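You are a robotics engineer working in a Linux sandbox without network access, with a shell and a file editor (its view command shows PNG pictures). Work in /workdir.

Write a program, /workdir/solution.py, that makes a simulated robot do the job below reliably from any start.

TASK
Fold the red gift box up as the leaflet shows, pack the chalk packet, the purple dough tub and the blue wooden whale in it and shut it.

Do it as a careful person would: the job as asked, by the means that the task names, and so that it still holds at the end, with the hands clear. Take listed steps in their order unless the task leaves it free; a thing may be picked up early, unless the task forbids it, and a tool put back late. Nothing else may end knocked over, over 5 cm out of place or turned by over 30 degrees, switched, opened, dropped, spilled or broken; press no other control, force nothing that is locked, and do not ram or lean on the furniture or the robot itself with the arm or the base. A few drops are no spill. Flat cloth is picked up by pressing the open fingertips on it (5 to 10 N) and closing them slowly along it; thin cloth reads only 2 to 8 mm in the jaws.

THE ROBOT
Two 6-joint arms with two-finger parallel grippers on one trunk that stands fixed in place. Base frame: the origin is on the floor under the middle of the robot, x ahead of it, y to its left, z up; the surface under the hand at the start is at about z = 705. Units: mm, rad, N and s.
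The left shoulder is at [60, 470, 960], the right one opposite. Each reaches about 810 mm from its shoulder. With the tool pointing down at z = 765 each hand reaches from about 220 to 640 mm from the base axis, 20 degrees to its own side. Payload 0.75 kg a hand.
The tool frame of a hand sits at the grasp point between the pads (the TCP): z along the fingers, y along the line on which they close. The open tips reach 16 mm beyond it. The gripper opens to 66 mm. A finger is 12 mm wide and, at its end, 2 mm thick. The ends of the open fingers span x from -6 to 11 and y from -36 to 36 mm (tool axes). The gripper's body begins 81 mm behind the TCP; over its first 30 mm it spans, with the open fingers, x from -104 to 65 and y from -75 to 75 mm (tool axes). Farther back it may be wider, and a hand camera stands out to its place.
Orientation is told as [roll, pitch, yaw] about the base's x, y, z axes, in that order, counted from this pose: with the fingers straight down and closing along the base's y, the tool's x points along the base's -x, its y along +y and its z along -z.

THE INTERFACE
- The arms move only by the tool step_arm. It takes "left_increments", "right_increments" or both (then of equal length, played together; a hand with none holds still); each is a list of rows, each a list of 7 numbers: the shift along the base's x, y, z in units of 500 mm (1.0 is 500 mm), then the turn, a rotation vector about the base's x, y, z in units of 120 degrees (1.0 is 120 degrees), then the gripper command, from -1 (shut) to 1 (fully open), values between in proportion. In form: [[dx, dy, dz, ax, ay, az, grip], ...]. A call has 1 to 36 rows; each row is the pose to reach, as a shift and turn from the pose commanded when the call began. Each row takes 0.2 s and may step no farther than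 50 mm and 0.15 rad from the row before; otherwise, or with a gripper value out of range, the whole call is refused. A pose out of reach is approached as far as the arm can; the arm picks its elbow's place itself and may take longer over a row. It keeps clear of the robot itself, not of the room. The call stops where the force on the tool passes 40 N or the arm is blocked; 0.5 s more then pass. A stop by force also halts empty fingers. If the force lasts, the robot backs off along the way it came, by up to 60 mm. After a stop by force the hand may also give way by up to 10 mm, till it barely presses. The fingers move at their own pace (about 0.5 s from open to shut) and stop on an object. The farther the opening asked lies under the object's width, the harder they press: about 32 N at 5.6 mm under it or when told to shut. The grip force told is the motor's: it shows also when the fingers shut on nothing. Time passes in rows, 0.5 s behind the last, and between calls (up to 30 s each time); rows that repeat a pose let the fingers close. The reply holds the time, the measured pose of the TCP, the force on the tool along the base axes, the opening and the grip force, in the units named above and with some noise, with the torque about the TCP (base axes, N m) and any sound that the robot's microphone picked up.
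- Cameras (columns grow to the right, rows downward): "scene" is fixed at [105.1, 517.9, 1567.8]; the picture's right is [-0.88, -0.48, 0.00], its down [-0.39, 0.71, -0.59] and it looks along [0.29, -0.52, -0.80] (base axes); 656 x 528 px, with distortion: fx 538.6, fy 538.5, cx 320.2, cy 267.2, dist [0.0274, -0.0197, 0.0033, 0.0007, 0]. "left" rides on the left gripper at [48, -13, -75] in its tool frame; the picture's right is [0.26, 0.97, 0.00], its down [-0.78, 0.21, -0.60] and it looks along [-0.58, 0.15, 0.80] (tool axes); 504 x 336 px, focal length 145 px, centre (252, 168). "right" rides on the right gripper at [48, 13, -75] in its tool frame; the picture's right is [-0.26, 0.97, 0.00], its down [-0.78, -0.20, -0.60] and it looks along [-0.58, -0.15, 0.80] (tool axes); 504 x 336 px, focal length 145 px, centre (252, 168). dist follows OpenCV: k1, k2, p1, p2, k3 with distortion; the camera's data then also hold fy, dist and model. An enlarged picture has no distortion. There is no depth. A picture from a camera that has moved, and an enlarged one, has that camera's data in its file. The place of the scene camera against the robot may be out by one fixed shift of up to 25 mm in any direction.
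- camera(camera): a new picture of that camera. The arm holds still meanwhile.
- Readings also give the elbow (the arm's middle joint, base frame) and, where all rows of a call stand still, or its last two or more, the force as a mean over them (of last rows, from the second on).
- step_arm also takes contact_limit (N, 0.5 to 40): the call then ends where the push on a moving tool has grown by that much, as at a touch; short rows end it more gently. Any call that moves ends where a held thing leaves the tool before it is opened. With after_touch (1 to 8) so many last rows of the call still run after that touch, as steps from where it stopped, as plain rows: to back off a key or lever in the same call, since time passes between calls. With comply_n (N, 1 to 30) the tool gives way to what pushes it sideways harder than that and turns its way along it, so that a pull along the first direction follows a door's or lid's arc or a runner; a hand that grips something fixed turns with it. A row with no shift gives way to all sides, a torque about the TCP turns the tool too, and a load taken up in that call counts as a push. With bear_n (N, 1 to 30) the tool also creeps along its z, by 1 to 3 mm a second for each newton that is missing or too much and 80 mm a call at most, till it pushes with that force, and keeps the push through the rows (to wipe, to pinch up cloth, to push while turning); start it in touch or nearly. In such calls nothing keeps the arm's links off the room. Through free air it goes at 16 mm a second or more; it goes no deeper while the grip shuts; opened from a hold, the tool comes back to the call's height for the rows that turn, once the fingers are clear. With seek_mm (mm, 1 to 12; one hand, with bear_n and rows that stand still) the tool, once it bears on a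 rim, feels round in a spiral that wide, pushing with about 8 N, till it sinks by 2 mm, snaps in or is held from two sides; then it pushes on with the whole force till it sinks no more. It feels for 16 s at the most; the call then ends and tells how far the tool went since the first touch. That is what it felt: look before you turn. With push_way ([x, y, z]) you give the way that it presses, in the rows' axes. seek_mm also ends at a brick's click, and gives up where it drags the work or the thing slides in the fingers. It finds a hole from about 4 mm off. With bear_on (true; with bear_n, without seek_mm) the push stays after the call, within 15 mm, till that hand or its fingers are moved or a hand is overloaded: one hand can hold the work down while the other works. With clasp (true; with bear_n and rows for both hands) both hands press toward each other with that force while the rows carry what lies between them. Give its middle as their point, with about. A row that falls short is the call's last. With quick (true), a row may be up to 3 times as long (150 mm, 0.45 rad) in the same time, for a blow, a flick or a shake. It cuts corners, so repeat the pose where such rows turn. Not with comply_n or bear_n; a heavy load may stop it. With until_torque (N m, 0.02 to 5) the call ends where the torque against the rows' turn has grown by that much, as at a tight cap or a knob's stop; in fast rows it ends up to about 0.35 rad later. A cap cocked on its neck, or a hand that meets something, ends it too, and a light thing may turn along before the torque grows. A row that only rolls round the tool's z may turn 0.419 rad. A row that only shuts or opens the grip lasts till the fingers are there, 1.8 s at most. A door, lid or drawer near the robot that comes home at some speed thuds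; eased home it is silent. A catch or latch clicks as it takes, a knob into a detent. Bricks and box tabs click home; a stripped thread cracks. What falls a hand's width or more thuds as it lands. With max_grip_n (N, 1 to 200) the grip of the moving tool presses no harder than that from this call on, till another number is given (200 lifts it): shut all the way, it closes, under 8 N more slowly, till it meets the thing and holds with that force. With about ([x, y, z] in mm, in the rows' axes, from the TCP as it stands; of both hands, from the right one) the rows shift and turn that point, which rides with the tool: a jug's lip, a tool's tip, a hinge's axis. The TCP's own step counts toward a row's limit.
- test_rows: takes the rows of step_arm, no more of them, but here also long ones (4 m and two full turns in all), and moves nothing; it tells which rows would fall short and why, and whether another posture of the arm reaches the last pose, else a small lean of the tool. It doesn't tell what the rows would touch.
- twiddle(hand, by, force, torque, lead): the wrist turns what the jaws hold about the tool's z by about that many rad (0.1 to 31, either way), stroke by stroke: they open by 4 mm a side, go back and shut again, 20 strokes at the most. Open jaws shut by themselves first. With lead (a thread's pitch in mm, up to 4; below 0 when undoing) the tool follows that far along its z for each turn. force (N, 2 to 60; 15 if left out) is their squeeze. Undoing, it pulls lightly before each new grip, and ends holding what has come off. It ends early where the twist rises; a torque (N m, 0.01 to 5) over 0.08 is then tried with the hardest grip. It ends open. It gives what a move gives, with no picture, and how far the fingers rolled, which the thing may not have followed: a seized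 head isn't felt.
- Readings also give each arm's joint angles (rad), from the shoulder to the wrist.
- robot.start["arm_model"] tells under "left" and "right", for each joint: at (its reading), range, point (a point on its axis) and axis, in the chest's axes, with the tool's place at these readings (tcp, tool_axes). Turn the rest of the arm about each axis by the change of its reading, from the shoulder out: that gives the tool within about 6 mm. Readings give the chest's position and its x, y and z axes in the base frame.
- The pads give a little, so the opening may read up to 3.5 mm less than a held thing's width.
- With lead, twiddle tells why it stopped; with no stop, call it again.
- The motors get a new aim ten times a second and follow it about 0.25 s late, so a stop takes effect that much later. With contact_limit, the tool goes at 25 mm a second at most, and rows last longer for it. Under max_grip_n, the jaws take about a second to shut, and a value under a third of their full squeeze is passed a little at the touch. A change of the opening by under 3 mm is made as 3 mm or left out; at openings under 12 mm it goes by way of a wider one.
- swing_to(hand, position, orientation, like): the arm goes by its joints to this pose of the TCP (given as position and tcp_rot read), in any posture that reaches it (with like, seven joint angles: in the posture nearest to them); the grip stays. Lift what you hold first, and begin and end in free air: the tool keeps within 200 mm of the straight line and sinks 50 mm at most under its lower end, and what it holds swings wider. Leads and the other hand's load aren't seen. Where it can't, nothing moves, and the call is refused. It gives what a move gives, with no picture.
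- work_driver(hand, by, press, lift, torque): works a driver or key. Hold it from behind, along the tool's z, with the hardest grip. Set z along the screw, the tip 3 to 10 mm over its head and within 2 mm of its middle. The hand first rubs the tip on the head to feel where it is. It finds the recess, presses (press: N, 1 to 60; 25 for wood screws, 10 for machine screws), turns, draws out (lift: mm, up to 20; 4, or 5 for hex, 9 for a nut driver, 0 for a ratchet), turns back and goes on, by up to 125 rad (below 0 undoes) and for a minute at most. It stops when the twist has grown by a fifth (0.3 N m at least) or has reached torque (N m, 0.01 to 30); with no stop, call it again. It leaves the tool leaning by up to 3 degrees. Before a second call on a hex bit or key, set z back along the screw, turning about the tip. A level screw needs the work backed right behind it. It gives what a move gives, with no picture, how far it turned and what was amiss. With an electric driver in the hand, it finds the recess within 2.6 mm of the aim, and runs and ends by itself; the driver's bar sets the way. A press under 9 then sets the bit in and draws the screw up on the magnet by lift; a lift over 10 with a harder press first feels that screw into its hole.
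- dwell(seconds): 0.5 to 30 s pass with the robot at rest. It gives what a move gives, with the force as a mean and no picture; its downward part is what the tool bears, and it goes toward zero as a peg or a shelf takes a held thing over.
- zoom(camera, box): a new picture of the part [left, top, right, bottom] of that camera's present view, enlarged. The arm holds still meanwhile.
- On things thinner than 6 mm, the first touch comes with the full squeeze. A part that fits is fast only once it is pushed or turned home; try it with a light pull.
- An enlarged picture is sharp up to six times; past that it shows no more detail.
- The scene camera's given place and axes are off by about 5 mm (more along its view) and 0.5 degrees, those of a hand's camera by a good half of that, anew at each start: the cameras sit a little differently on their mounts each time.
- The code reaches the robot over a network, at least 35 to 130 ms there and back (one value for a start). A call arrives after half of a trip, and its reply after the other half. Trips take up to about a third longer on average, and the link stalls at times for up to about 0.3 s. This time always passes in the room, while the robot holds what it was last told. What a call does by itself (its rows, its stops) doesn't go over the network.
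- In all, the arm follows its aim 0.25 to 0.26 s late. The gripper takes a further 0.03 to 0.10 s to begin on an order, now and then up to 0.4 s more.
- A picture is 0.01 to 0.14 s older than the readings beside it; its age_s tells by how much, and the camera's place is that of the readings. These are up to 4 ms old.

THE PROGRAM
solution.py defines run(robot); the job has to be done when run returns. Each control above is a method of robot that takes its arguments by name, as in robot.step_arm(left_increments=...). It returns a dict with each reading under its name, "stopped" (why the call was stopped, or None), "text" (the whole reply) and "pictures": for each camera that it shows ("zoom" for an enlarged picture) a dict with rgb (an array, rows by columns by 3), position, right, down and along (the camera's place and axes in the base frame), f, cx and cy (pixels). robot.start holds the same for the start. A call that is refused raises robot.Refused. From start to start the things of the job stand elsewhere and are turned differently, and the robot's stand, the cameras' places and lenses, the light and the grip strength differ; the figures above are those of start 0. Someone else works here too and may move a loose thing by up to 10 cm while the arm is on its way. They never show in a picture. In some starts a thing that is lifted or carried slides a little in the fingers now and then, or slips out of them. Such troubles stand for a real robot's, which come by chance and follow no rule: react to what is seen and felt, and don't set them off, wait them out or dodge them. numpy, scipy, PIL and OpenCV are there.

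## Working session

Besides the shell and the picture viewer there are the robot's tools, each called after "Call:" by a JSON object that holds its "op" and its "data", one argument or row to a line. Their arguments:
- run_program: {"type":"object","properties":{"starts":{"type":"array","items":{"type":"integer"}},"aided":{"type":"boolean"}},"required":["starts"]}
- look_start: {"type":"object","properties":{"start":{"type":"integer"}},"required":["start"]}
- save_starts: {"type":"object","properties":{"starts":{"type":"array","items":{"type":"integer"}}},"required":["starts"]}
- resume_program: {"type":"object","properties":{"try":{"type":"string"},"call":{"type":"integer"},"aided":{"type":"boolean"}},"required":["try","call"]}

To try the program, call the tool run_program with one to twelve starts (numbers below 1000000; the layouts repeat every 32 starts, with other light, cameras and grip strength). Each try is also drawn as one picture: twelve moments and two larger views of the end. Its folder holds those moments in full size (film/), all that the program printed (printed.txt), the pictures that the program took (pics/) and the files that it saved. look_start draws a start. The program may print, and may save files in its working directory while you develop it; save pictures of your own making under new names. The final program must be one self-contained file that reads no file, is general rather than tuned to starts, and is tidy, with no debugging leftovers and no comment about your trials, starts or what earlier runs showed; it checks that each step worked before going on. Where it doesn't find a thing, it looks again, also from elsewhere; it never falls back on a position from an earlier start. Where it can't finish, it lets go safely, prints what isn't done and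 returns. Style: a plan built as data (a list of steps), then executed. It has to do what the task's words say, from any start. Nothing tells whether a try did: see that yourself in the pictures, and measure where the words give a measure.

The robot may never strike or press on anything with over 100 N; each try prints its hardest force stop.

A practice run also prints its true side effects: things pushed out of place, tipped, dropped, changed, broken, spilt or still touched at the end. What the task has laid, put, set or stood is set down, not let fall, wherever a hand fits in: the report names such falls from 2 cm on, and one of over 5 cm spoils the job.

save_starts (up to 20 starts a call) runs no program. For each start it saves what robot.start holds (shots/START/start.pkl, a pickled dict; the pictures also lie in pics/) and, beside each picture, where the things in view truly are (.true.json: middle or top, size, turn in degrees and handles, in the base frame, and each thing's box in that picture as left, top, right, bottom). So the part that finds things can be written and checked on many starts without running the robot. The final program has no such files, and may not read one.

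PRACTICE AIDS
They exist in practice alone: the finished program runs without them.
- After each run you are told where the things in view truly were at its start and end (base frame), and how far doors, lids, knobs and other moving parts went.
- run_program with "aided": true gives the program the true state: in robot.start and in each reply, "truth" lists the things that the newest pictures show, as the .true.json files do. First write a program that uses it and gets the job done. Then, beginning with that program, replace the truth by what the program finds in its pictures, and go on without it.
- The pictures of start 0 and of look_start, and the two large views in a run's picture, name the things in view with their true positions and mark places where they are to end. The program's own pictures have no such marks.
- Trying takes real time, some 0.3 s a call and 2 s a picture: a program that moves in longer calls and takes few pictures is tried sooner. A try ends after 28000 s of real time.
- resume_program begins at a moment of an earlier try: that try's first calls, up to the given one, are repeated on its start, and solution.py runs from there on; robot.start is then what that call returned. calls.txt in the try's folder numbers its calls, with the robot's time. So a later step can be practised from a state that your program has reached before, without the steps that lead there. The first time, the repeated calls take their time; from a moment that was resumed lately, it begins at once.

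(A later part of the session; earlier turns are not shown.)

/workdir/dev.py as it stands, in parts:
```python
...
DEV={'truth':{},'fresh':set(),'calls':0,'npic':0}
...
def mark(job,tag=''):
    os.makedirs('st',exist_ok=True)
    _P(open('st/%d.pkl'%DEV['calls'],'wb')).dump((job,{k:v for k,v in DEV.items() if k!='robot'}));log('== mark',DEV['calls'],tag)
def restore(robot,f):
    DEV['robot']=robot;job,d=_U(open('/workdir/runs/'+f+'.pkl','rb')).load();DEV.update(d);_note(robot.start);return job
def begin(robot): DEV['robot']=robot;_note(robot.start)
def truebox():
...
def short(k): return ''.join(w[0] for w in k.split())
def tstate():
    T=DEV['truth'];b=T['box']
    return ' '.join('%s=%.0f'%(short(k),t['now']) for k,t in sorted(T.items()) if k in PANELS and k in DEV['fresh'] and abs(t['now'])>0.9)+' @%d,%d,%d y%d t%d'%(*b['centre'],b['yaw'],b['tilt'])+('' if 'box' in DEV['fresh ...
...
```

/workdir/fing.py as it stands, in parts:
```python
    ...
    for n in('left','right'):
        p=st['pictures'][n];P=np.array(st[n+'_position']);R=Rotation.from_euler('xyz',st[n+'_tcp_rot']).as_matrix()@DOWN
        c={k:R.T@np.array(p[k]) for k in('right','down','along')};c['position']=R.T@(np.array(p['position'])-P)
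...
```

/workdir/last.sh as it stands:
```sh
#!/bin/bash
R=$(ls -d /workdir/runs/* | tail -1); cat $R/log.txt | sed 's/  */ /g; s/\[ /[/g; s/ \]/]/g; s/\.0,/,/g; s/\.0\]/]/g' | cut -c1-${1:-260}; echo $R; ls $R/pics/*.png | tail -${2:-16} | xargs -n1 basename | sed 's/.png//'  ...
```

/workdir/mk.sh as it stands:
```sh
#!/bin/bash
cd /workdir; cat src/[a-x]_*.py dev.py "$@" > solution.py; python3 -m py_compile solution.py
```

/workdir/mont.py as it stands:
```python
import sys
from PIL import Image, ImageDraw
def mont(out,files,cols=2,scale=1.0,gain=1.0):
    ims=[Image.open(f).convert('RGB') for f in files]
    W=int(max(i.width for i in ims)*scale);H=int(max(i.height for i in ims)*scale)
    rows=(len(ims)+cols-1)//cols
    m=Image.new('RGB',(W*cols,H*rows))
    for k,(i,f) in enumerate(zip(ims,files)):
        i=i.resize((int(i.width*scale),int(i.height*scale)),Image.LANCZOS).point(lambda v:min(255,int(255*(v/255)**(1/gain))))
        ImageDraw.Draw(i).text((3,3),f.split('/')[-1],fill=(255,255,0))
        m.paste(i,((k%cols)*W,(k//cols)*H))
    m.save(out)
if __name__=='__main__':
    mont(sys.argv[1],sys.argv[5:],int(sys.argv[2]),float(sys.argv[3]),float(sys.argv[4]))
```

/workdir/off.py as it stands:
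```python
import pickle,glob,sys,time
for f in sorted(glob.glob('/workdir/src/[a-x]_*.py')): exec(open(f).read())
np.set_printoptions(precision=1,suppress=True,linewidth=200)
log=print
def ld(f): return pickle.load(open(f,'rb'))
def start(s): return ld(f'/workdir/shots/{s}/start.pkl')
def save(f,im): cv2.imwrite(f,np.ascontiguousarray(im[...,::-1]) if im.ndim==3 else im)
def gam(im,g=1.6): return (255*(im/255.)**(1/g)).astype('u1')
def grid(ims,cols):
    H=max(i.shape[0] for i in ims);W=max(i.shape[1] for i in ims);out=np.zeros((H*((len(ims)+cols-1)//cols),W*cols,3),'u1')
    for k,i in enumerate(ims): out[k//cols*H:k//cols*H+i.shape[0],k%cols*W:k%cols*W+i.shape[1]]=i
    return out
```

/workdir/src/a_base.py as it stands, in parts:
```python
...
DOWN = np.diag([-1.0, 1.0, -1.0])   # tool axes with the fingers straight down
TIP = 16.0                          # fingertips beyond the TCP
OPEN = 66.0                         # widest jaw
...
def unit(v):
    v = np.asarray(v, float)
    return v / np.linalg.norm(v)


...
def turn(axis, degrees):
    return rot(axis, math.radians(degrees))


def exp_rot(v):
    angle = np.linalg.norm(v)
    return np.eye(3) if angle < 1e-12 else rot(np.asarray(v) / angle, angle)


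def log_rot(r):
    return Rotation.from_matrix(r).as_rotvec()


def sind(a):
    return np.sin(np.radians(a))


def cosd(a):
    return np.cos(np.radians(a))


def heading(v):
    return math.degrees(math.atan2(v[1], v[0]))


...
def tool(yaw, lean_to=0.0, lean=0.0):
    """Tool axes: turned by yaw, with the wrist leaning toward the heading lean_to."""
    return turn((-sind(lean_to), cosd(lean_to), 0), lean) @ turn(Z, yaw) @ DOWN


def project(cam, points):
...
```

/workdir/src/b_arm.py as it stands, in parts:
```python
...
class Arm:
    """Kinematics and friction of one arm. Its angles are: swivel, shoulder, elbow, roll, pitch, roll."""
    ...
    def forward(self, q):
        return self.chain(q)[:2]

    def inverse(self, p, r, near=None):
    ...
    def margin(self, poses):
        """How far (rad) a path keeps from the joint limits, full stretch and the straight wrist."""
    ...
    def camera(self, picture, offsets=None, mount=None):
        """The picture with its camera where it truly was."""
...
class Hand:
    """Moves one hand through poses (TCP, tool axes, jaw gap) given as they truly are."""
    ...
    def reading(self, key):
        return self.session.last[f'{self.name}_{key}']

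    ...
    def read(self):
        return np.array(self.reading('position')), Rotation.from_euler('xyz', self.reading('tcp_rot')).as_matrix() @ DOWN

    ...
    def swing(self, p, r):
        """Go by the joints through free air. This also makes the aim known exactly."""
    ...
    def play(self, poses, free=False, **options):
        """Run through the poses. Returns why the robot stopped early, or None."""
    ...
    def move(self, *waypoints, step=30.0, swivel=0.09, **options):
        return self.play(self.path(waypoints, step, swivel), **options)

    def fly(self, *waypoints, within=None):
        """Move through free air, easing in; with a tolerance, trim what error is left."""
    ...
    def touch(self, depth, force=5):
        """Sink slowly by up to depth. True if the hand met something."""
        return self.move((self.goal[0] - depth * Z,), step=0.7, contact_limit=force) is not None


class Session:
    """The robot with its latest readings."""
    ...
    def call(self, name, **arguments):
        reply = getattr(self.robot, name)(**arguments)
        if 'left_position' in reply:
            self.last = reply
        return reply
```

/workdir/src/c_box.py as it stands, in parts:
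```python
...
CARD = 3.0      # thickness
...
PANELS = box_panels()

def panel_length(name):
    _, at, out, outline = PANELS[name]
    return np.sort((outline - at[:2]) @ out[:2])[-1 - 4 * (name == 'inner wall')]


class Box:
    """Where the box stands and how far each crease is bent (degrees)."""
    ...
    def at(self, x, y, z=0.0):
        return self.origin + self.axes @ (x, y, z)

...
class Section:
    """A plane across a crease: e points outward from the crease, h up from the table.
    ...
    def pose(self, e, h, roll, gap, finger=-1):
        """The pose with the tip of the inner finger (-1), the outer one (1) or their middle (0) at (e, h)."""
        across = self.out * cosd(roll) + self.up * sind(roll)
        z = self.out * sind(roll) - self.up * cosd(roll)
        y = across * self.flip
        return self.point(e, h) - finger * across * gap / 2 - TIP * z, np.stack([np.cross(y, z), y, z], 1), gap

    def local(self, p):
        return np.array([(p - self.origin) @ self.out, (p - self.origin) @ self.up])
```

View /workdir/v/a.png

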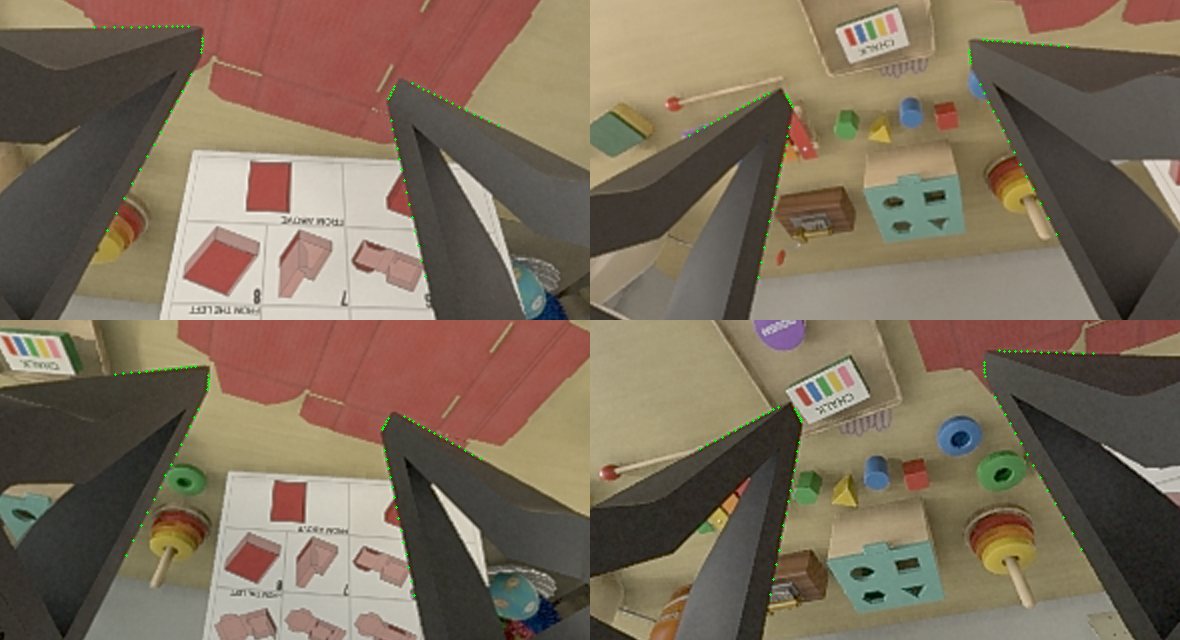

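```bash
cd /workdir && cat > src/d_see.py <<'E'
# ---------------------------------------------------------------- seeing the fingers and the box

def profiles(image, centres, normals, reach):
    """The image sampled every quarter pixel along a short line through each centre."""
    steps = np.arange(-reach, reach + 0.01, 0.25)
    q = centres[:, None] + normals[:, None] * steps[:, None] - 0.5
    return steps, map_coordinates(image, [q[..., 1], q[..., 0]], order=1, cval=np.nan)


def step_place(values, first, width):
    """Where, in samples from first, a profile makes its step within the given width."""
    part = np.take_along_axis(values, np.clip(first[:, None] + np.arange(width + 1), 0, values.shape[1] - 1), 1)
    share = (part[:, -1:] - part) / (part[:, -1:] - part[:, :1] + 1e-6)
    return np.clip(share, -0.2, 1.2).sum(1) - 0.5


def image_normals(cam, points, tangents, outward):
    p = project(cam, points)
    t = project(cam, points + tangents) - p
    n = np.c_[t[:, 1], -t[:, 0]] / (np.linalg.norm(t, axis=1)[:, None] + 1e-9)
    return p, n * np.sign(np.sum(n * (project(cam, points + outward) - p), 1))[:, None]


# Outline edges of an open finger (tool axes, y from its pad): from, to, outward, points.
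FINGER_EDGES = [((-4.1, 0.7, 8), (-19.9, 4.9, -37), (-1, 0, 0), 14),
                ((8.7, 3.8, 13), (14.4, 14.9, -14), (0, 1, 0), 14),
                ((0, 0, 15.9), (5, 0, 15.9), (0, 0, 1), 5)]


def find_mount(arm, pictures):
    """How the hand camera sits on its mount, from where it sees its own fingers."""
    spread = np.r_[2.5, 2.5, 2.5, np.radians([0.25] * 3)]
    views = []
    for picture in pictures:
        p, r = arm.forward(picture['angles'])
        edges = [(np.linspace(a, b, n) + Y * picture['gap'] / 2, np.tile(unit(np.subtract(b, a)), (n, 1)),
                  np.tile(out, (n, 1))) for a, b, out, n in FINGER_EDGES]
        points, tangents, outward = (np.vstack([v * (1, s, 1) for v in part for s in (1, -1)]) @ r.T for part in zip(*edges))
        views.append((picture, picture['rgb'].mean(2) + 10, points + p, tangents, outward))
    x = np.zeros(6)
    for reach in (12, 8, 6, 4, 3, 3):
        found = []
        for picture, grey, points, tangents, outward in views:
            p, n = image_normals(arm.camera(picture, np.zeros(6), x * spread), points, tangents, outward)
            steps, v = profiles(grey, p, n, reach + 1)
            rise = np.nan_to_num(np.log(v[:, 8:] / v[:, :-8]))
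            k = rise.argmax(1)
            place = np.clip(np.nan_to_num(steps[k] + (step_place(v, k - 3, 14) - 3) / 4), -reach, reach)
            found.append((picture, points, p + n * place[:, None], n * (rise.max(1) > 0.15)[:, None]))

        def misfit(x):
            return np.concatenate([np.sum((project(arm.camera(picture, np.zeros(6), x * spread), points) - e) * n, 1)
                                   for picture, points, e, n in found] + [0.4 * x])

        x = least_squares(misfit, x, loss='cauchy', f_scale=max(0.4, reach / 6), max_nfev=8).x
    return x * spread


def outline_samples():
    """For each panel: points along its outline, with their tangents and outward normals."""
    samples = {}
    for name, (_, _, _, outline) in PANELS.items():
        rows = []
        for a, b in zip(outline, np.roll(outline, -1, 0)):
            length, t = np.linalg.norm(b - a), unit(b - a)
            if length > 20:
                rows += [[*(a + s * t), 0, *t, 0, t[1], -t[0], 0] for s in np.linspace(3, length - 3, int(length / 4))]
        samples[name] = np.array(rows).reshape(-1, 3, 3).transpose(1, 0, 2)
    return samples


SAMPLES = outline_samples()
HULLS = {name: cv2.convexHull(panel[3].astype('f4'))[:, 0].astype(float) for name, panel in PANELS.items()}


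def first_card(frames, eye, points):
    """How far along each ray from the eye the card is first met (1 is at the point), or infinity."""
    nearest = np.full(len(points), np.inf)
    for name, hull in HULLS.items():
        r, t = frames[name]
        start, ray = (eye - t) @ r, (points - eye) @ r
        far = (CARD / 2 - start[2]) / (ray[:, 2] + 1e-9)
        offset = (start[:2] + far[:, None] * ray[:, :2])[:, None] - hull
        edge = np.roll(hull, -1, 0) - hull
        inside = (edge[:, 0] * offset[..., 1] - edge[:, 1] * offset[..., 0] >= 0).all(1)
        nearest = np.where(inside & (far > 0), np.minimum(nearest, far), nearest)
    return nearest


def silhouette(box, cam):
    """Points of the box's outline against its surroundings: place, panel, pixel and outward normal there."""
    frames, eye, parts = box.frames(), cam['position'], []
    for index, (name, (flat, tangents, normals)) in enumerate(SAMPLES.items()):
        r, t = frames[name]
        view = (eye - t) @ r - flat
        upper = (np.sum(view * normals, 1) > 0) != (view[:, 2] > CARD / 2)
        parts.append(((flat + CARD * upper[:, None] * Z) @ r.T + t, tangents @ r.T,
                      (normals + (2 * upper[:, None] - 1) * Z) @ r.T, np.full(len(flat), index)))
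    points, tangents, outward, panel = (np.concatenate(v) for v in zip(*parts))
    aside = np.cross(points - eye, tangents)
    aside *= (np.sign(np.sum(aside * outward, 1)) / (np.linalg.norm(aside, axis=1) + 1e-9))[:, None]
    depth = (points - eye) @ cam['along']
    p, n = image_normals(cam, points, tangents, aside)
    keep = (depth > 25) & (p > 4).all(1) & (p < np.array(cam['rgb'].shape[1::-1]) - 4).all(1)
    for pixels in (1, 4):
        keep[keep] = np.isinf(first_card(frames, eye, (points + aside * (pixels * depth / cam['f'])[:, None])[keep]))
    return points[keep], panel[keep], p[keep], n[keep]


def redness(rgb):
    r, g, b = (rgb[..., c].astype('f4') for c in range(3))
    return (r - np.maximum(g, b)) / (r + g + 12)


def card_edges(cam, p, n, reach):
    """Along each normal, how far off red card gives way to something lighter; nan where it doesn't."""
    steps, green = profiles(cam['rgb'][..., 1].astype('f4') + 6, p, n, min(40, math.ceil(reach.max())) + 5)
    red = profiles(cam['red'], p, n, steps[-1])[1]
    inner = np.fmax(red[:, :-40], red[:, 12:-28])
    rise = np.log(green[:, 24:-16] / green[:, 16:-24]) * (inner > 0.22) * (red[:, 30:-10] < 0.5 * inner)
    off = steps[20:-20] / reach[:, None]
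    rise = np.nan_to_num(rise) * (np.abs(off) <= 1)
    k = (rise * (1 - 0.4 * off ** 2)).argmax(1)
    place = steps[k + 14] + step_place(green, k + 14, 12) / 4
    return np.where(rise[np.arange(len(k)), k] > 0.2, place, np.nan)


def fit_box(box, cams, pose_spread, bend_spread):
    """The box that best matches the pictures, given how far its pose (mm, degrees) and bends may be off.

    Also gives, for each loose bend, how uncertain it remains, and the share of the outline that was found."""
    names, loose = list(PANELS), list(bend_spread)
    cams = [dict(cam, red=redness(cam['rgb'])) for cam in cams]
    spread = np.r_[pose_spread, list(bend_spread.values())]
    moved_by = np.array([[hinge in lineage(name) for hinge in loose] for name in names])
    x, doubt = np.zeros(len(spread)), np.eye(len(spread))

    def state():
        v = x * spread
        return Box(box.origin + v[:3], exp_rot(np.radians(v[3:6])) @ box.axes,
                   box.bends | {name: box.bends[name] + d for name, d in zip(loose, v[6:])})

    for slack in (1, 1, 0.7, 0.5, 0.3, 0.15, 0.08, 0.04, 0.02, 0.02):
        now, rows = state(), []
        frames = now.frames()
        for cam in cams:
            points, panel, p, n = silhouette(now, cam)
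            if not len(p):
                continue
            pull = np.stack([np.sum((project(cam, points + 0.1 * axis) - p) * n, 1) * 10 for axis in (X, Y, Z)], 1)
            columns = [pull, np.radians(np.cross(points - now.origin, pull))]
            for j, name in enumerate(loose):
                (r, t), (_, at, out, _) = frames[name], PANELS[name]
                columns.append(np.radians(np.cross(points - r @ at - t, pull) @ r @ np.cross(out, Z) * moved_by[panel, j]))
            slope = np.column_stack(columns) * spread
            reach = 2 + 2.5 * np.sqrt(np.sum((slope @ doubt) * slope, 1) + slack ** 2 * np.sum(slope ** 2, 1))
            rows.append((slope, card_edges(cam, p, n, reach), reach, panel))
        if not rows:
            return box, dict(bend_spread), 0.0
        slope, off, reach, panel = (np.concatenate(v) for v in zip(*rows))
        seen, change = np.isfinite(off), np.zeros(len(x))
        slope, off, scale = slope[seen], off[seen], np.clip(reach[seen], 0, 40) / 4
        for _ in range(4):
            weight = 0.25 / (scale ** 2 + (off - slope @ change) ** 2)
            doubt = np.linalg.inv(slope.T @ (slope * weight[:, None]) + np.eye(len(x)))
            change = doubt @ (slope.T @ (off * weight) - x)
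        x += change
    return state(), dict(zip(loose, (np.sqrt(np.diag(doubt)) * spread)[6:])), np.sum(np.abs(off) < 1) / len(seen)


E
python3 - <<'E'
s=open('/workdir/src/c_box.py').read()
s=s.replace('''def panel_length''','''def lineage(name):
    return [name] + lineage(PANELS[name][0]) if name else []


def panel_length''')
open('/workdir/src/c_box.py','w').write(s)
E
cat >> off.py <<'E'
def overlay(box,cam,k=2):
    im=cv2.resize(gam(cam['rgb']),None,fx=k,fy=k,interpolation=cv2.INTER_CUBIC)
    P,pan,p,n=silhouette(box,cam)
    if len(p):
        off=card_edges(dict(cam,red=redness(cam['rgb'])),p,n,np.full(len(p),3.))
        for u,o in zip(p*k,off): cv2.circle(im,tuple(int(v) for v in u),1,(0,255,0) if abs(o)<1 else (255,255,0) if o==o else (0,0,255),-1)
    return im
def tb(l): d=l['truth'];return Box(d['origin'],d['axes'],d['bends'])
E
cat > t.py <<'E'
exec(open('off.py').read())
for n,h in HULLS.items(): assert cv2.contourArea(h.astype('f4'),True)>0 and cv2.contourArea(PANELS[n][3].astype('f4'),True)>0,n
L=[ld(f) for f in sorted(glob.glob('runs/014_start21/looks/*.pkl'))][:11]
a=Arm(start(21),'left');t=time.time()
for k in(0,3,7): print(find_mount(a,[L[k]['pic']])*[1,1,1,57,57,57])
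a.mount=find_mount(a,[l['pic'] for l in L[:3]]);print(a.mount*[1,1,1,57,57,57],time.time()-t)
a.offsets=np.radians([0.1,-1.2,2.5,-1.1,-4.8,2.3]);ims=[]
for l in L:
    cam=a.camera(l['pic']);T=tb(l);t=time.time()
    b,_,q=fit_box(T,[cam],[5,5,4,1,1,1.5],{})
    p,r=a.forward(l['pic']['angles']+a.offsets);M=T.axes@b.axes.T;p2=T.origin+M@(p-b.origin)
    e=a.inverse(p2,M@r,l['pic']['angles'])-l['pic']['angles']
    print('%.2f'%q,'tcp err',p2-p,np.degrees(log_rot(M)),'joint',np.degrees(e),'q',np.degrees(l['pic']['angles']).round(),'%.2f'%(time.time()-t));ims.append(overlay(b,cam,1))
save('v/a.png',grid([ims[k] for k in(0,2,7,8)],2))
E
python3 t.py
```

```text
[ 1.  -2.6 -2.4  0.1  0.4  0.1]
[ 1.2 -2.4 -1.9  0.2  0.1  0.2]
[-8.2 16.4  3.9  6.9  7.4  5.6]
[ 1.5 -2.6 -2.4  0.1  0.4  0.3] 0.30436229705810547
0.77 tcp err [-2.5 -0.1  4.4] [ 0.2 -0.7  0.1] joint [-0.1 -2.3  3.3 -0.8 -5.1  1.8] q [-11.  29.  89.  -0.  63. -11.] 0.07
0.70 tcp err [-1.7  1.9  3.2] [ 0.3 -0.5 -0.3] joint [ 0.3 -2.1  3.  -0.8 -4.9  2.6] q [  4.  31. 103. -25.  52. -39.] 0.07
0.79 tcp err [-3.2  1.3  2.7] [ 0.3 -0.2  0.2] joint [ 0.1 -2.1  3.6 -0.8 -5.2  2. ] q [  -5.   45.   73.   -1.   73. -105.] 0.07
0.80 tcp err [-0.5 -3.   3.9] [ 0.1 -0.5  0.2] joint [-0.5 -1.8  2.6  0.1 -4.6  0.6] q [-18.  33. 100.  13.  29. -49.] 0.06
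0.84 tcp err [-2.3 -0.3  3. ] [-0.1 -0.7 -0.2] joint [ 0.1 -2.1  3.4 -1.7 -5.2  3.3] q [ -0.  34. 100. -41.  48.  78.] 0.08
0.81 tcp err [-1.1 -1.   4.1] [ 0.  -0.5  0.2] joint [-0.1 -2.1  2.9 -1.  -4.8  1.8] q [-11.  29.  98.   9.  61.  75.] 0.09
0.66 tcp err [-1.7 -1.7  2.7] [ 0.3 -0.6  0.1] joint [-0.4 -2.   3.2 -0.7 -5.3  1.5] q [-11.  38.  92.  -2.  60.  10.] 0.10
0.93 tcp err [-3.  -0.9  0.7] [ 0.  -0.4  0.1] joint [-0.1 -2.   3.8 -1.2 -5.8  2.2] q [-10.  60.  74.  -6.  86. -97.] 0.06
0.58 tcp err [-2.6 -1.6  1.6] [-0.2 -0.5  0.1] joint [-0.2 -2.   3.7 -1.1 -5.8  2. ] q [-13.  53.  76.  -0.  51.  77.] 0.10
0.67 tcp err [-1.6 -3.8  0.8] [ 0.1 -0.8  0.8] joint [-0.5 -1.3  2.6 -1.  -4.7  0.6] q [-29.  54.  81.  29.  64. -46.] 0.07
0.67 tcp err [-1.4  2.2  1.6] [ 0.2 -0.3 -0.2] joint [ 0.4 -1.7  3.  -1.  -5.   2.8] q [  5.  44.  96. -28.  46.  26.] 0.08
```

View /workdir/v/a.png

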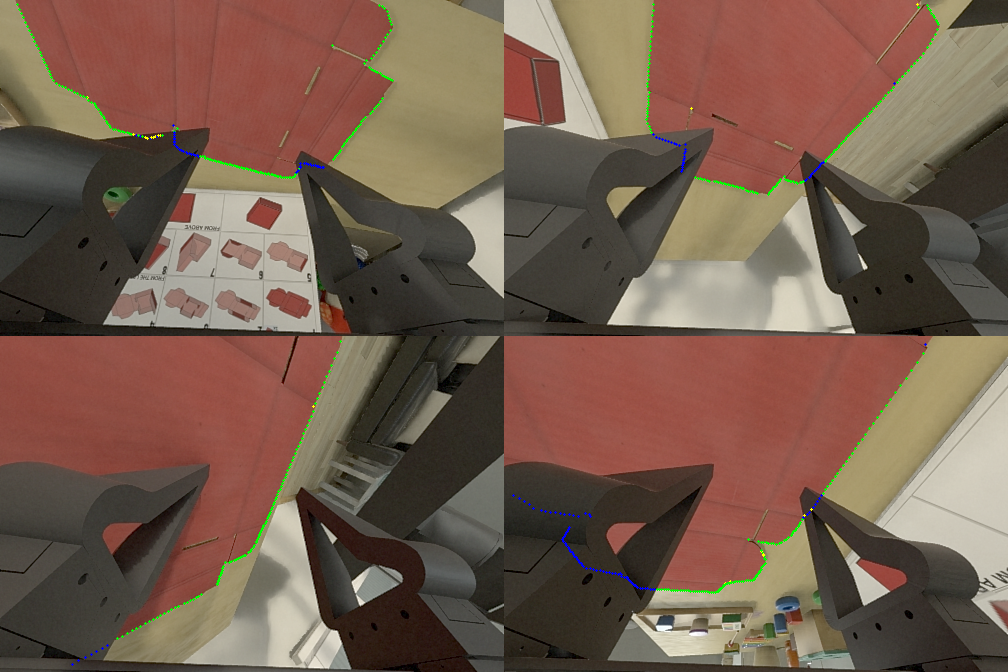

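```bash
cd /workdir && cat > t.py <<'E'
exec(open('off.py').read())
import json
from PIL import Image
L=[ld(f) for f in sorted(glob.glob('runs/014_start21/looks/*.pkl'))][:11]
a=Arm(start(21),'left');a.mount=find_mount(a,[l['pic'] for l in L[:3]])
a.offsets=np.radians([0.1,-2,3.2,-1,-5.1,2.]);D=[]
for l in L:
    cam=a.camera(l['pic']);T=tb(l)
    b,_,q=fit_box(T,[cam],[5,5,4,1,1,1.5],{})
    P,pan,p,n=silhouette(b,cam);off=card_edges(dict(cam,red=redness(cam['rgb'])),p,n,np.full(len(p),3.));ok=np.isfinite(off)
    D.append((cam,b,P[ok],(p+n*off[:,None])[ok],n[ok],pan[ok]))
def res(x,use):
    out=[]
    for k,(cam,b,P,e,n,pan) in enumerate(D):
        t=x[5+6*k:11+6*k];g=x[:5]*use;c=dict(cam,f=cam['f']*(1+g[0]/100),dist=[g[1]/100,0,0,0,0],cx=cam['cx']+g[3],cy=cam['cy']+g[4])
        out.append(np.sum((project(c,(P-b.origin)@exp_rot(t[3:]/57).T+b.origin+t[:3])-e)*n,1)+g[2])
    return np.concatenate(out+[x*.01])
for use in([0,0,0,0,0],[0,0,1,0,0],[1,0,1,0,0],[1,1,1,0,0],[1,1,1,1,1]):
    r=least_squares(res,np.zeros(5+66),args=(np.array(use),),loss='cauchy',f_scale=.3);print(r.x[:5].round(2).tolist(),round(r.cost,1),np.median(np.abs(r.fun)).round(3),r.x[5:].reshape(-1,6)[:,2])
    if use==[0,0,1,0,0]: R=r.fun[:-71]
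# residual by outline edge, in mm
rows={};i=0
for cam,b,P,e,n,pan in D:
    F=(P-b.origin)@b.axes;pull=np.stack([np.sum((project(cam,P+.1*b.axes[:,k])-project(cam,P))*n,1)*10 for k in(0,1)],1);s=np.linalg.norm(pull,axis=1)
    for f,pp,ss,pl in zip(F,pan,s,pull):
        if ss>.4: rows.setdefault((list(PANELS)[pp],int(round(heading(pl)/5)*5)),[]).append((-R[i]/ss,f[2]>1.5))
        i+=1
for k,v in sorted(rows.items()):
    v=np.array(v)
    if len(v)>15: print(k,len(v),*['%s %.2f'%(t,np.median(v[v[:,1]==u,0])) for t,u in(('top',1),('bot',0)) if (v[:,1]==u).sum()>5])
E
python3 t.py
```

```text
[0.0, 0.0, 0.0, 0.0, 0.0] 37.2 0.101 [-0.  -0.  -0.1  0.1  0.1  0.  -0.   1.  -0.6 -0.1  0.1]
[0.0, 0.0, 0.5, 0.0, 0.0] 34.7 0.1 [-1.2 -1.1 -1.  -0.5 -0.6 -1.2 -0.9  1.6 -1.9 -0.6 -0.4]
[-0.48, 0.0, 0.52, -0.0, 0.0] 34.5 0.101 [-0.6 -0.2 -0.3 -0.  -0.3 -0.3 -0.1  1.9 -1.2 -0.3 -0. ]
[-0.49, -0.07, 0.51, -0.0, -0.0] 34.4 0.1 [-0.4 -0.1 -0.2  0.1 -0.2 -0.2  0.   2.  -1.4 -0.1  0.1]
[-0.98, -0.03, 0.52, -0.11, -0.57] 34.2 0.102 [ 1.   0.9  0.9  1.   0.5  1.3  1.2  2.5 -0.6  0.7  0.7]
('inner wall', -175) 34 top 0.12
('inner wall', -90) 123 top -0.26
('inner wall', -5) 63 top 0.02
('left back ear', -180) 20 top -0.21
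('left back ear', 90) 37 top -0.13
('left front ear', -180) 18 top 0.07
('left front ear', -90) 40 top 0.09
('left lid wing', -180) 35 top -0.01
('left lid wing', -150) 49 top -0.01 bot 0.42
('left lid wing', 110) 16 top 0.29
('left side', -180) 63 top -0.01
('left side', 180) 57 top 0.05
('lid flap', 15) 22 top -0.10
('lid flap', 90) 30 top -0.17
('right back ear', 0) 24 top -0.02
('right back ear', 90) 26 top -0.08
('right front ear', -90) 46 top 0.19
('right front ear', 0) 22 top 0.10
('right lid wing', -30) 24 bot 0.25
('right lid wing', 0) 48 top -0.11
('right side', 0) 122 top 0.02
```

```bash
cd /workdir && cat > src/f_fold.py <<'E'
# ---------------------------------------------------------------- folding

TAPER = 0.093       # the pads lean apart behind their tips by this much per mm
SQUARE = -1.5       # roll at which one tip is on the card and the other just over the table
FULL_ROLL = 47.0
BEAR = dict(bear_n=13, push_way=[0, 0, -1])


def set_after(peak):
    """The bend that a crease keeps once it has been bent this far."""
    return max(0.0, 0.55 * (peak - 7.5))


def panel_edge(bend, length):
    """The outer corner of a panel's free edge, in the section across its crease."""
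    return np.array([length * cosd(bend) + CARD / 2 * sind(bend), CARD / 2 * (1 - cosd(bend)) + length * sind(bend)])


def jaw_gap(bend, roll, anchor, length):
    """The gap at which the outer finger meets the panel while the inner one stands at anchor."""
    across, up = np.array([cosd(roll), sind(roll)]), np.array([-sind(roll), cosd(roll)])
    edge, normal = panel_edge(bend, length) - (anchor, CARD), np.array([sind(bend), -cosd(bend)])
    return edge @ (across - TAPER * up) if bend < roll + 85 else (edge @ normal) / (across @ normal)


def pinch_course(bend, length, most):
    """Where the inner finger stands, and the (bend, roll) by which the outer one lifts a panel as far as it can.

    A low panel's edge sticks on the pad and rises with the roll; a steep one slides and can be shut in the jaws."""
    anchor = max(-0.45 * length, panel_edge(bend, length)[0] - TAPER * length * sind(bend) - OPEN + 4)
    edge = panel_edge(bend, length) - (anchor, CARD)
    held_at = edge @ (-sind(SQUARE), cosd(SQUARE))
    roll, course = SQUARE, [(bend, SQUARE)]
    while bend - roll < 42 and roll < (FULL_ROLL if held_at > 8 else 38) and bend < most:
        bend += 3
        edge = panel_edge(bend, length) - (anchor, CARD)
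        roll = heading(edge) - math.degrees(math.asin(held_at / np.linalg.norm(edge)))
        course.append((bend, min(roll, FULL_ROLL)))
    if bend - roll >= 42 and bend < most:
        steps = math.ceil((most - bend) / 6)
        last_roll = min(FULL_ROLL, max(roll, most - 60))
        course += list(zip(np.linspace(bend, most, steps + 1), np.linspace(min(roll, FULL_ROLL), last_roll, steps + 1)))[1:]
    return anchor, course


def pinch_poses(section, anchor, course, length, height=CARD):
    gaps = [max(CARD, jaw_gap(bend, roll, anchor, length)) for bend, roll in course]
    return [(*section.pose(anchor, height, roll, gap)[:2], max(0.0, gap - 4)) for gap, (_, roll) in zip(gaps, course)]


def ear_poses(box, name, flip, most=140):
    """One finger stands inside the corner and the other sweeps the ear round against it."""
    side, _, out, _ = PANELS[name]
    inward, ahead = -box.axes @ PANELS[side][2], box.axes @ out
    corner = box.at(PANELS[side][1][0], PANELS[name][1][1], CARD)
    anchor = np.array([18.0, -30.0])
    overhang = 50 * math.tan(math.radians(90 - box.bends[side]))
    swings = np.arange(25, 70)
    clear = anchor[0] - (OPEN + 4) * sind(swings) + 19 * cosd(swings) < -overhang - 6
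    first = swings[np.argmax(clear)] if clear.any() else swings[-1]
    tips = [anchor + OPEN * np.array([-sind(first), cosd(first)])]
    for bend in np.linspace(0, most, 15):
        radius = 26 + 6 * bend / 140
        tips.append(radius * np.array([sind(bend), cosd(bend)]) + CARD / 2 * np.array([-cosd(bend), sind(bend)]))
    poses = []
    for tip in tips:
        jaw = tip - anchor
        gap = min(OPEN, np.linalg.norm(jaw))
        section = Section(corner + anchor[0] * inward + anchor[1] * ahead, unit(jaw[0] * inward + jaw[1] * ahead),
                          box.axes[:, 2], flip)
        poses.append(section.pose(0, 0, 3.5, gap))
    return poses, section


def raised(pose, by):
    return (pose[0] + by * Z, *pose[1:])


E
cat > e9.py <<'E'
class Job:
    def __init__(s,robot):
        s.session=Session(robot);s.left=Hand(s.session,'left');s.right=Hand(s.session,'right');s.bent={};s.lift=0
        s.scene={k:v for k,v in robot.start['pictures']['scene'].items() if k!='rgb'}
    def zoom(s,P,size=110):
        u,v=project(s.scene,P);return s.session.call('zoom',camera='scene',box=[int(b) for b in(max(0,u-size*.62),max(0,v-size/2),min(656,u+size*.62),min(528,v+size/2))])['pictures']['zoom']
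    def calibrate(s,poses):
        h=s.left;arm=h.arm;seen=[];spread=np.radians([1.5,1.5,1.5,2,2.5,2]);pics=[]
        for k,(dx,dy,z,yaw,ld,l) in enumerate(poses):
            h.fly((s.box.origin+[dx,dy,z],tool(yaw,ld,l)));pic=h.picture();keep(pic);pics.append(pic)
            if k==0: arm.mount=find_mount(arm,pics)
            b,_,q=fit_box(s.box,[arm.camera(pic)],[15,15,10,3,3,3] if k<1 else [8,8,5,2,2,2],{})
            p,r=h.pose();seen.append((pic['angles'],(p-b.origin)@b.axes,b.axes.T@r))
            def misfit(x):
                out=[x[:6]/spread];R=turn(Z,x[8]);T=np.array([x[6],x[7],705])
                for a,p,r in seen:
                    P,S=arm.forward(a+x[:6]);out+=[(T+R@p-P)/1.5,log_rot(R@r@S.T)/.006]
                return np.concatenate(out)
            r=least_squares(misfit,np.r_[arm.offsets,s.box.origin[:2],heading(s.box.axes[:,0])],loss='soft_l1');x=r.x
            arm.offsets=x[:6];s.box=Box([x[6],x[7],705],turn(Z,x[8]));h.goal=(*h.pose(),OPEN)
        log('cal',np.degrees(x[:6]),arm.mount[:3],x[6:],np.abs(r.fun[6:]).mean().round(2),tstate())
    def look(s,pose,moved=6):
        h=s.left;p=np.r_[pose[0][:2],s.box.origin[2]+125]
        h.swing(p,pose[1]);pic=h.picture();keep(pic,dict(box=s.box.__dict__,bent=dict(s.bent),off=h.arm.offsets,mount=h.arm.mount))
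        prior=Box(s.box.origin,turn(Z,heading(s.box.axes[:,0])),s.box.bends)
        s.box,doubt,q=fit_box(prior,[h.arm.camera(pic)],[moved,moved,2.5,.4,.4,moved/3],s.bent)
        s.bent={k:max(2,v) for k,v in doubt.items()};T=truebox()
        log('look',DEV['calls'],'%.2f'%q,s.box.origin-T.origin,np.degrees(log_rot(s.box.axes@T.axes.T)),*['%s=%.0f~%.0f'%(short(k),s.box.bends[k],v) for k,v in doubt.items()],'|',tstate())
        s.box.bends.update({k:T.bends[k] for k in s.bent if k in DEV['fresh']})
    def st(s,tag,sec=None):
        h=s.left;p,r=h.pose();t=p+TIP*r[:,2];y=r[:,1]*(sec.flip if sec else 1)*h.gap/2
        log(' ',tag,DEV['calls'],*(('A',sec.local(t-y),'B',sec.local(t+y)) if sec else (t,)),'g',h.gap,h.squeeze,'F',np.round(h.reading('ft_force')),tstate())
    def plant(s,pose):
        h=s.left
        h.fly(raised(pose,62),raised(pose,7),within=1.2)
        ok=h.touch(13);dz=h.pose()[0][2]-pose[0][2]
        log('  plant',ok,h.pose()[0]-pose[0]);return dz
    def pinch(s,name,most,length=None,along=0):
        h=s.left;L=length or panel_length(name)
        def plan(flip):
            sec=s.box.section(name,flip,along);bend=s.box.bends[name]+(s.box.bends['inner wall'] if name=='wall top' else 0)
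            a,c=pinch_course(bend,L,most);return sec,a,c,[sec.pose(a,CARD,SQUARE,OPEN)]+pinch_poses(sec,a,c,L)
        flip=max((1,-1),key=lambda f:h.arm.margin(plan(f)[3]))
        s.look(plan(flip)[3][0]);sec,a,c,P=plan(flip)
        log(' pinch',name,round(a,1),np.array(c[-1]),'margin %.2f'%h.arm.margin(P))
        dz=s.plant(P[0]);P=[raised(p,dz) for p in P]
        h.play([P[0]]*2+[P[1]]*3+P[2:],max_grip_n=8,**BEAR);s.st('end',sec)
        roll=math.degrees(math.asin(flip*h.goal[1][2,1]));g=h.gap
        h.play([sec.pose(a,CARD+dz,roll,v) for v in np.linspace(g,OPEN,2+int((OPEN-g)/9))[1:]],**BEAR)
        h.move(raised(h.goal,65))
        rest=set_after(c[-1][0])
        for k in([name] if name!='wall top' else [name,'inner wall']): s.box.bends[k]=rest/(1+(name=='wall top'));s.bent[k]=10
        return c[-1][0]
    def ear(s,name,most=140):
        h=s.left;plan=lambda f:ear_poses(s.box,name,f,most)
        flip=max((1,-1),key=lambda f:h.arm.margin(plan(f)[0]))
        s.look(plan(flip)[0][0]);P,sec=plan(flip);log(' ear',name,'margin %.2f'%h.arm.margin(P))
        dz=s.plant(P[0]);P=[raised(p,dz) for p in P]
        h.move(P[0],*P[:9],swivel=.08,max_grip_n=8,**BEAR);s.st('mid')
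        h.move(*P[9:],(None,None,P[-1][2]-4),(None,),swivel=.08,**BEAR);s.st('end');s.zoom(sec.origin)
        h.move(*P[:6:-1],swivel=.12,**BEAR);s.st('back')
        h.move(raised(h.goal,70));s.box.bends[name]=set_after(most);s.bent[name]=12
def setup(robot):
    begin(robot);j=Job(robot);h=j.left
    j.right.swing(np.array([330,-350,1000.]),DOWN)
    c=DEV['truth']['box']['centre'];h.swing(np.array([c[0],c[1],900.]),DOWN)
    h.picture();j.box=truebox()
    j.calibrate([(0,0,190,0,0,0),(-30,40,130,60,90,20),(40,40,120,100,0,10),(30,-40,110,20,180,20),(0,-20,110,-50,100,30),(-40,40,100,-90,-60,10),(-30,0,80,-20,0,25)])
    mark(j,'cal');return j
E
cat > r.py <<'E'
def run(robot):
    j=setup(robot)
    for n in('right side','left side'):
        for k in range(4):
            if j.pinch(n,150)>120: break
        mark(j,n)
    j.ear('right front ear');j.look(j.left.goal);mark(j)
E
./mk.sh e9.py r.py
```

```text
(no output)
```

Call:
{"op": "run_program", "data": {
  "starts": [21],
  "aided": true
}}

```text
start 21: the program ran to its end; ended at 181 s after 90 calls; force stops 0; side effects: none; picture: runs/015_start21/film.png
truly, at the start (base frame, mm): red gift box middle [464.0, 389.0, 706.0], turned 176.0 degrees; chalk packet middle [569.0, -102.0, 720.0], turned -81.0 degrees; red gift box inside top [464.0, 388.0, 708.0], turned 176.0 degrees; purple dough tub middle [484.0, -118.0, 725.0], turned -86.0 degrees; blue wooden whale middle [400.0, -109.0, 720.0], turned -94.0 degrees; tray of presents middle [483.0, -108.0, 712.0], turned -86.0 degrees; red gift box lid middle [451.0, 191.0, 706.0], turned to 0.0 degrees (shut 90.0, open 0.0); red gift box right lid wing middle [344.0, 195.0, 706.0], turned to 0.0 degrees (shut 90.0, open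 0.0); red gift box back wall middle [457.0, 287.0, 706.0], turned to -0.0 degrees (shut 90.0, open 0.0); red gift box lid flap middle [444.0, 98.0, 706.0], turned to 0.0 degrees (shut 90.0, open 0.0); red gift box right back ear middle [341.0, 296.0, 706.0], turned to 0.0 degrees (shut 90.0, open 0.0); red gift box left lid wing middle [557.0, 180.0, 706.0], turned to 0.0 degrees (shut 90.0, open 0.0); red gift box left back ear middle [574.0, 280.0, 706.0], turned to 0.0 degrees (shut 90.0, open 0.0); red gift box right side middle [348.0, 397.0, 706.0], turned to 0.0 degrees (shut 90.0, open 0.0); middle birch drawer middle [481.0, -178.0, 591.0], slid to 0.0 (shut 0.0, open 304.0); blue cylinder block middle [708.0, -93.0, 724.0], turned -73.0 degrees
truly, at the end (base frame, mm): red gift box middle [485.0, 292.0, 707.0], turned 136.0 degrees; chalk packet middle [569.0, -102.0, 720.0], turned -81.0 degrees; purple dough tub middle [484.0, -118.0, 725.0], turned -86.0 degrees; blue wooden whale middle [400.0, -109.0, 720.0], turned -94.0 degrees; red gift box right front ear middle [479.0, 440.0, 727.0], turned to -0.6 degrees (shut 90.0, open 0.0); red gift box right side middle [408.0, 366.0, 727.0], turned to 54.5 degrees (shut 90.0, open 0.0); red gift box right back ear middle [338.0, 293.0, 727.0], turned to -0.5 degrees (shut 90.0, open 0.0); red gift box front wall middle [556.0, 366.0, 706.0], turned to -0.0 degrees (shut 90.0, open 0.0); red gift box wall top middle [576.0, 386.0, 707.0], turned to 0.6 degrees (shut 90.0, open 0.0); red gift box inner wall middle [596.0, 407.0, 707.0], turned to 0.1 degrees (shut 90.0, open 0.0); red gift box back wall middle [414.0, 218.0, 707.0], turned to -0.0 degrees (shut 90.0, open 0.0); red gift box right lid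 wing middle [268.0, 220.0, 707.0], turned to 1.0 degrees (shut 90.0, open 0.0); red gift box left front ear middle [640.0, 285.0, 707.0], turned to 0.4 degrees (shut 90.0, open 0.0); left birch drawer middle [481.0, 244.0, 591.0], slid to 0.0 (shut 0.0, open 304.0); red gift box left side middle [569.0, 211.0, 707.0], turned to 0.7 degrees (shut 90.0, open 0.0); top grey drawer middle [474.0, 686.0, 567.0], slid to 0.0 (shut 0.0, open 296.0)
truly, parts that move: red gift box lid turns from 90 (shut) to 0 (open) degrees: 0 at the start, -1.7 to 0 on the way, 0 at the end; red gift box right lid wing turns from 90 (shut) to 0 (open) degrees: 0 at the start, 0 to 1 on the way, 1 at the end; red gift box back wall turns from 90 (shut) to 0 (open) degrees: -0 at the start, -3 to 0.1 on the way, -0 at the end; red gift box lid flap turns from 90 (shut) to 0 (open) degrees: 0 at the start, 0 to 0 on the way, 0 at the end; red gift box right back ear turns from 90 (shut) to 0 (open) degrees: 0 at the start, -3.9 to 0.1 on the way, -0.5 at the end; red gift box left lid wing turns from 90 (shut) to 0 (open) degrees: 0 at the start, 0 to 0 on the way, 0 at the end; red gift box left back ear turns from 90 (shut) to 0 (open) degrees: 0 at the start, 0 to 0.9 on the way, 0.9 at the end; red gift box right side turns from 90 (shut) to 0 (open) degrees: 0 at the start, 0 to 137 on the way, 54.5 at the end
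```

```bash
cd /workdir && ./last.sh 230 3; R=$(ls -d runs/* | tail -1); cat $R/printed.txt | tail -5
```

```text
cal [0. -0.3 0.1 -0.7 -4. 2.3] [1. -2.6 -2.4] [477.5 388.5 175.8] 0.22 @464,389,706 y176 t0
== mark 17 cal
look 19 0.70 [13.2 -0.6 0.2] [-0.1 0. -0.3] | @464,389,706 y176 t0
 pinch right side -10.5 [48. 39.2] margin 0.39
 plant True [1.6 -0.4 0.7]
 end 23 A [-11.2 4.9] B [30.3 37.7] g 52.9 0.0 F [-3. 0. 11.] rs=17 @467,389,706 y176 t0
look 27 0.69 [13.1 -1.4 0.5] [-0. 0. -0.3] rs=19~3 | rs=17 @467,389,706 y176 t0
 pinch right side -13.8 [80.3 47.] margin 0.27
 plant True [1.2 1. -0.1]
 end 31 A [-16.6 5.1] B [15.9 40.3] g 47.9 5.4 F [-7. 1. 15.] rs=78 @471,387,706 y176 t0
look 35 0.69 [12.8 -0.8 0.6] [-0. -0. -0.3] rs=38~2 | rs=37 @475,386,706 y176 t0
 pinch right side -23.0 [150. 47.] margin 0.15
 plant True [1.3 0.4 -0.]
 end 40 A [-20.4 5.2] B [-12.1 14.3] g 12.3 5.9 F [-9. 2. 15.] rbe=-4 rfe=-4 rs=137 @474,386,706 y176 t0
== mark 42 right side
look 44 0.04 [-16.5 106.9 -1.4] [0.2 -0. 41.2] rs=78~10 | iw=1 rs=68 wt=1 @498,287,707 y132 t0
 pinch left side -10.5 [48. 39.2] margin 0.02
 plant True [-0.7 1.9 5.]
 end 49 A [-3.9 7.1] B [37.8 43.3] g 55.2 0.0 F [1. -0. 4.] rs=54 @500,286,706 y132 t0
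look 53 0.06 [-13.8 102.2 0.8] [-0.3 0.1 41.5] rs=68~10 ls=23~10 | rs=54 @497,286,707 y133 t0
 pinch left side -10.6 [48.8 39.1] margin 0.05
 plant True [1.6 0.1 2.]
 end 57 A [-1.4 4.8] B [39. 39.8] g 53.5 0.0 F [-2. 0. 12.] rs=54 @497,285,707 y133 t0
look 61 0.06 [-9.8 105.6 -0.9] [0.2 -0.1 39.9] rs=54~10 ls=23~10 | rs=54 @491,288,706 y134 t0
 pinch left side -10.6 [48.8 39.1] margin 0.04
 plant True [1.2 -1.2 3.9]
 end 66 A [-1.7 6.3] B [39.2 41.6] g 54.0 0.0 F [-1. -0. 10.] rs=54 @491,288,707 y134 t0
look 70 0.07 [-5.3 107.5 -2.2] [0.2 -0. 38.8] rs=54~10 ls=22~10 | rs=54 @488,291,707 y135 t0
 pinch left side -10.5 [48.7 39.1] margin 0.02
 plant True [-0.2 -0.5 5.5]
 end 75 A [-1.6 7.8] B [38.8 42.8] g 53.5 0.1 F [-1. 0. 8.] rs=54 @490,290,707 y135 t0
== mark 77 left side
look 79 0.01 [-5.3 106.9 -2.8] [0. 0. 37.8] rs=54~10 ls=16~7 | rlw=1 rs=54 @485,292,707 y136 t0
 ear right front ear margin 0.66
 plant True [0.5 0.5 0.8]
 mid 84 [421.8 464.5 707.8] g 42.6 0.6 F [-1. -2. 11.] rlw=1 rs=54 @485,292,707 y136 t0
 end 85 [415.2 445.9 706.5] g 5.0 2.0 F [-2. -3. 14.] rlw=1 rs=54 @485,292,707 y136 t0
 back 87 [419.9 469.4 707.6] g 45.6 0.3 F [2. -1. 7.] rlw=1 rs=54 @485,292,707 y136 t0
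look 90 0.02 [-4.8 109.3 -3.] [-0. -0. 37.1] rs=67~5 ls=15~5 rfe=73~12 | rlw=1 rs=54 @485,292,707 y136 t0
== mark 90 
/workdir/runs/015_start21
101_left 110_zoom 114_left 
```

```bash
cd /workdir && sed -n 38,46p runs/015_start21/calls.txt; ls runs/015_start21/film | tr '\n' ' '; python3 - <<'E'
exec(open('off.py').read())
for n in (35,44):
    l=ld('runs/015_start21/looks/%03d.pkl'%n);print(np.degrees(l['pic']['angles']))
E
python3 mont.py v/a.png 2 0.7 1.3 runs/015_start21/film/0[5-8]*.png
```

```text
38 66.9 s step_arm
39 70.8 s step_arm
40 76.7 s step_arm
41 78.5 s step_arm
42 79.7 s step_arm
43 82.9 s swing_to
44 83.0 s camera
45 84.9 s step_arm
46 85.9 s step_arm
00_0s.png 01_16s.png 02_37s.png 03_48s.png 04_65s.png 05_77s.png 06_95s.png 07_109s.png 08_122s.png 09_136s.png 10_163s.png 11_181s.png [ -13.3   23.1  113.7    0.9   47.4 -101.7]
[-9.9 61.1 45.8  0.4 80.  82.2]
```

View /workdir/v/a.png

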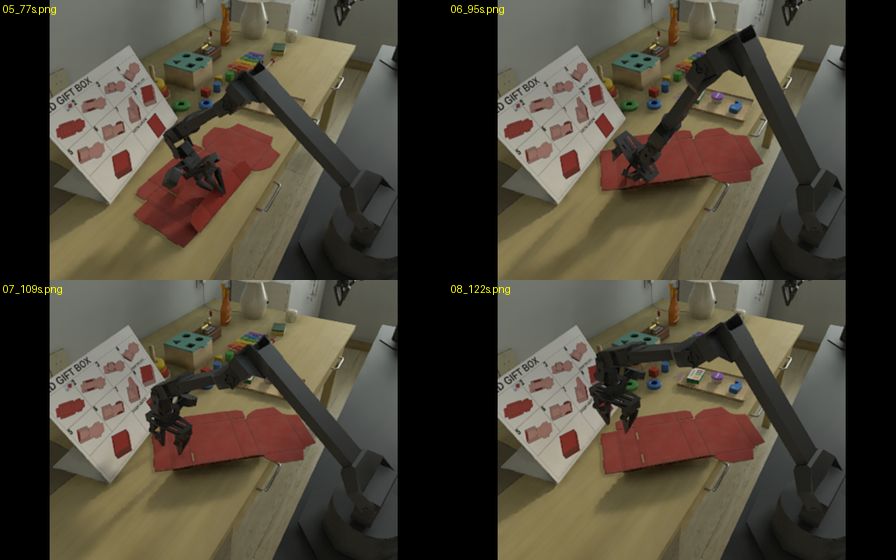

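```bash
cd /workdir && python3 - <<'E'
s=open('e9.py').read()
s=s.replace("""        h.swing(p,pose[1]);pic""","""        a,r,_=h.goal;tip=a+TIP*r[:,2];up=exp_rot(np.cross(r[:,2],-Z)/np.sinc(math.acos(min(1,-r[2,2]))/np.pi))@r
        if a[2]<p[2]-15 or r[2,2]>-.97: h.move((np.r_[tip[:2],max(a[2],p[2])],up,OPEN))
        h.swing(p,pose[1]);pic""")
s=s.replace("log('look',DEV['calls'],'%.2f'%q,s.box.origin-T.origin,np.degrees(log_rot(s.box.axes@T.axes.T))","log('look',DEV['calls'],'%.2f'%q,s.box.origin-T.origin,'%.1f'%np.degrees(log_rot(s.box.axes@T.axes.T))[2]")
s=s.replace("        s.box.bends.update","        assert q>.3\n        s.box.bends.update")
s=s.replace("log('  plant',ok,h.pose()[0]-pose[0]);return dz","\n        if not ok or np.abs(h.pose()[0]-pose[0]).max()>2: log('  plant',ok,h.pose()[0]-pose[0])\n        return dz")
open('e9.py','w').write(s)
E
cat > r.py <<'E'
def run(robot):
    j=restore(robot,'015_start21/st/42')
    for n in('left side',):
        for k in range(4):
            if j.pinch(n,140)>120: break
        mark(j,n)
    for n in('right front ear','left front ear','left back ear','right back ear'): j.ear(n,135);mark(j)
    j.look(j.left.goal);mark(j)
E
./mk.sh e9.py r.py
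```

```text
(no output)
```

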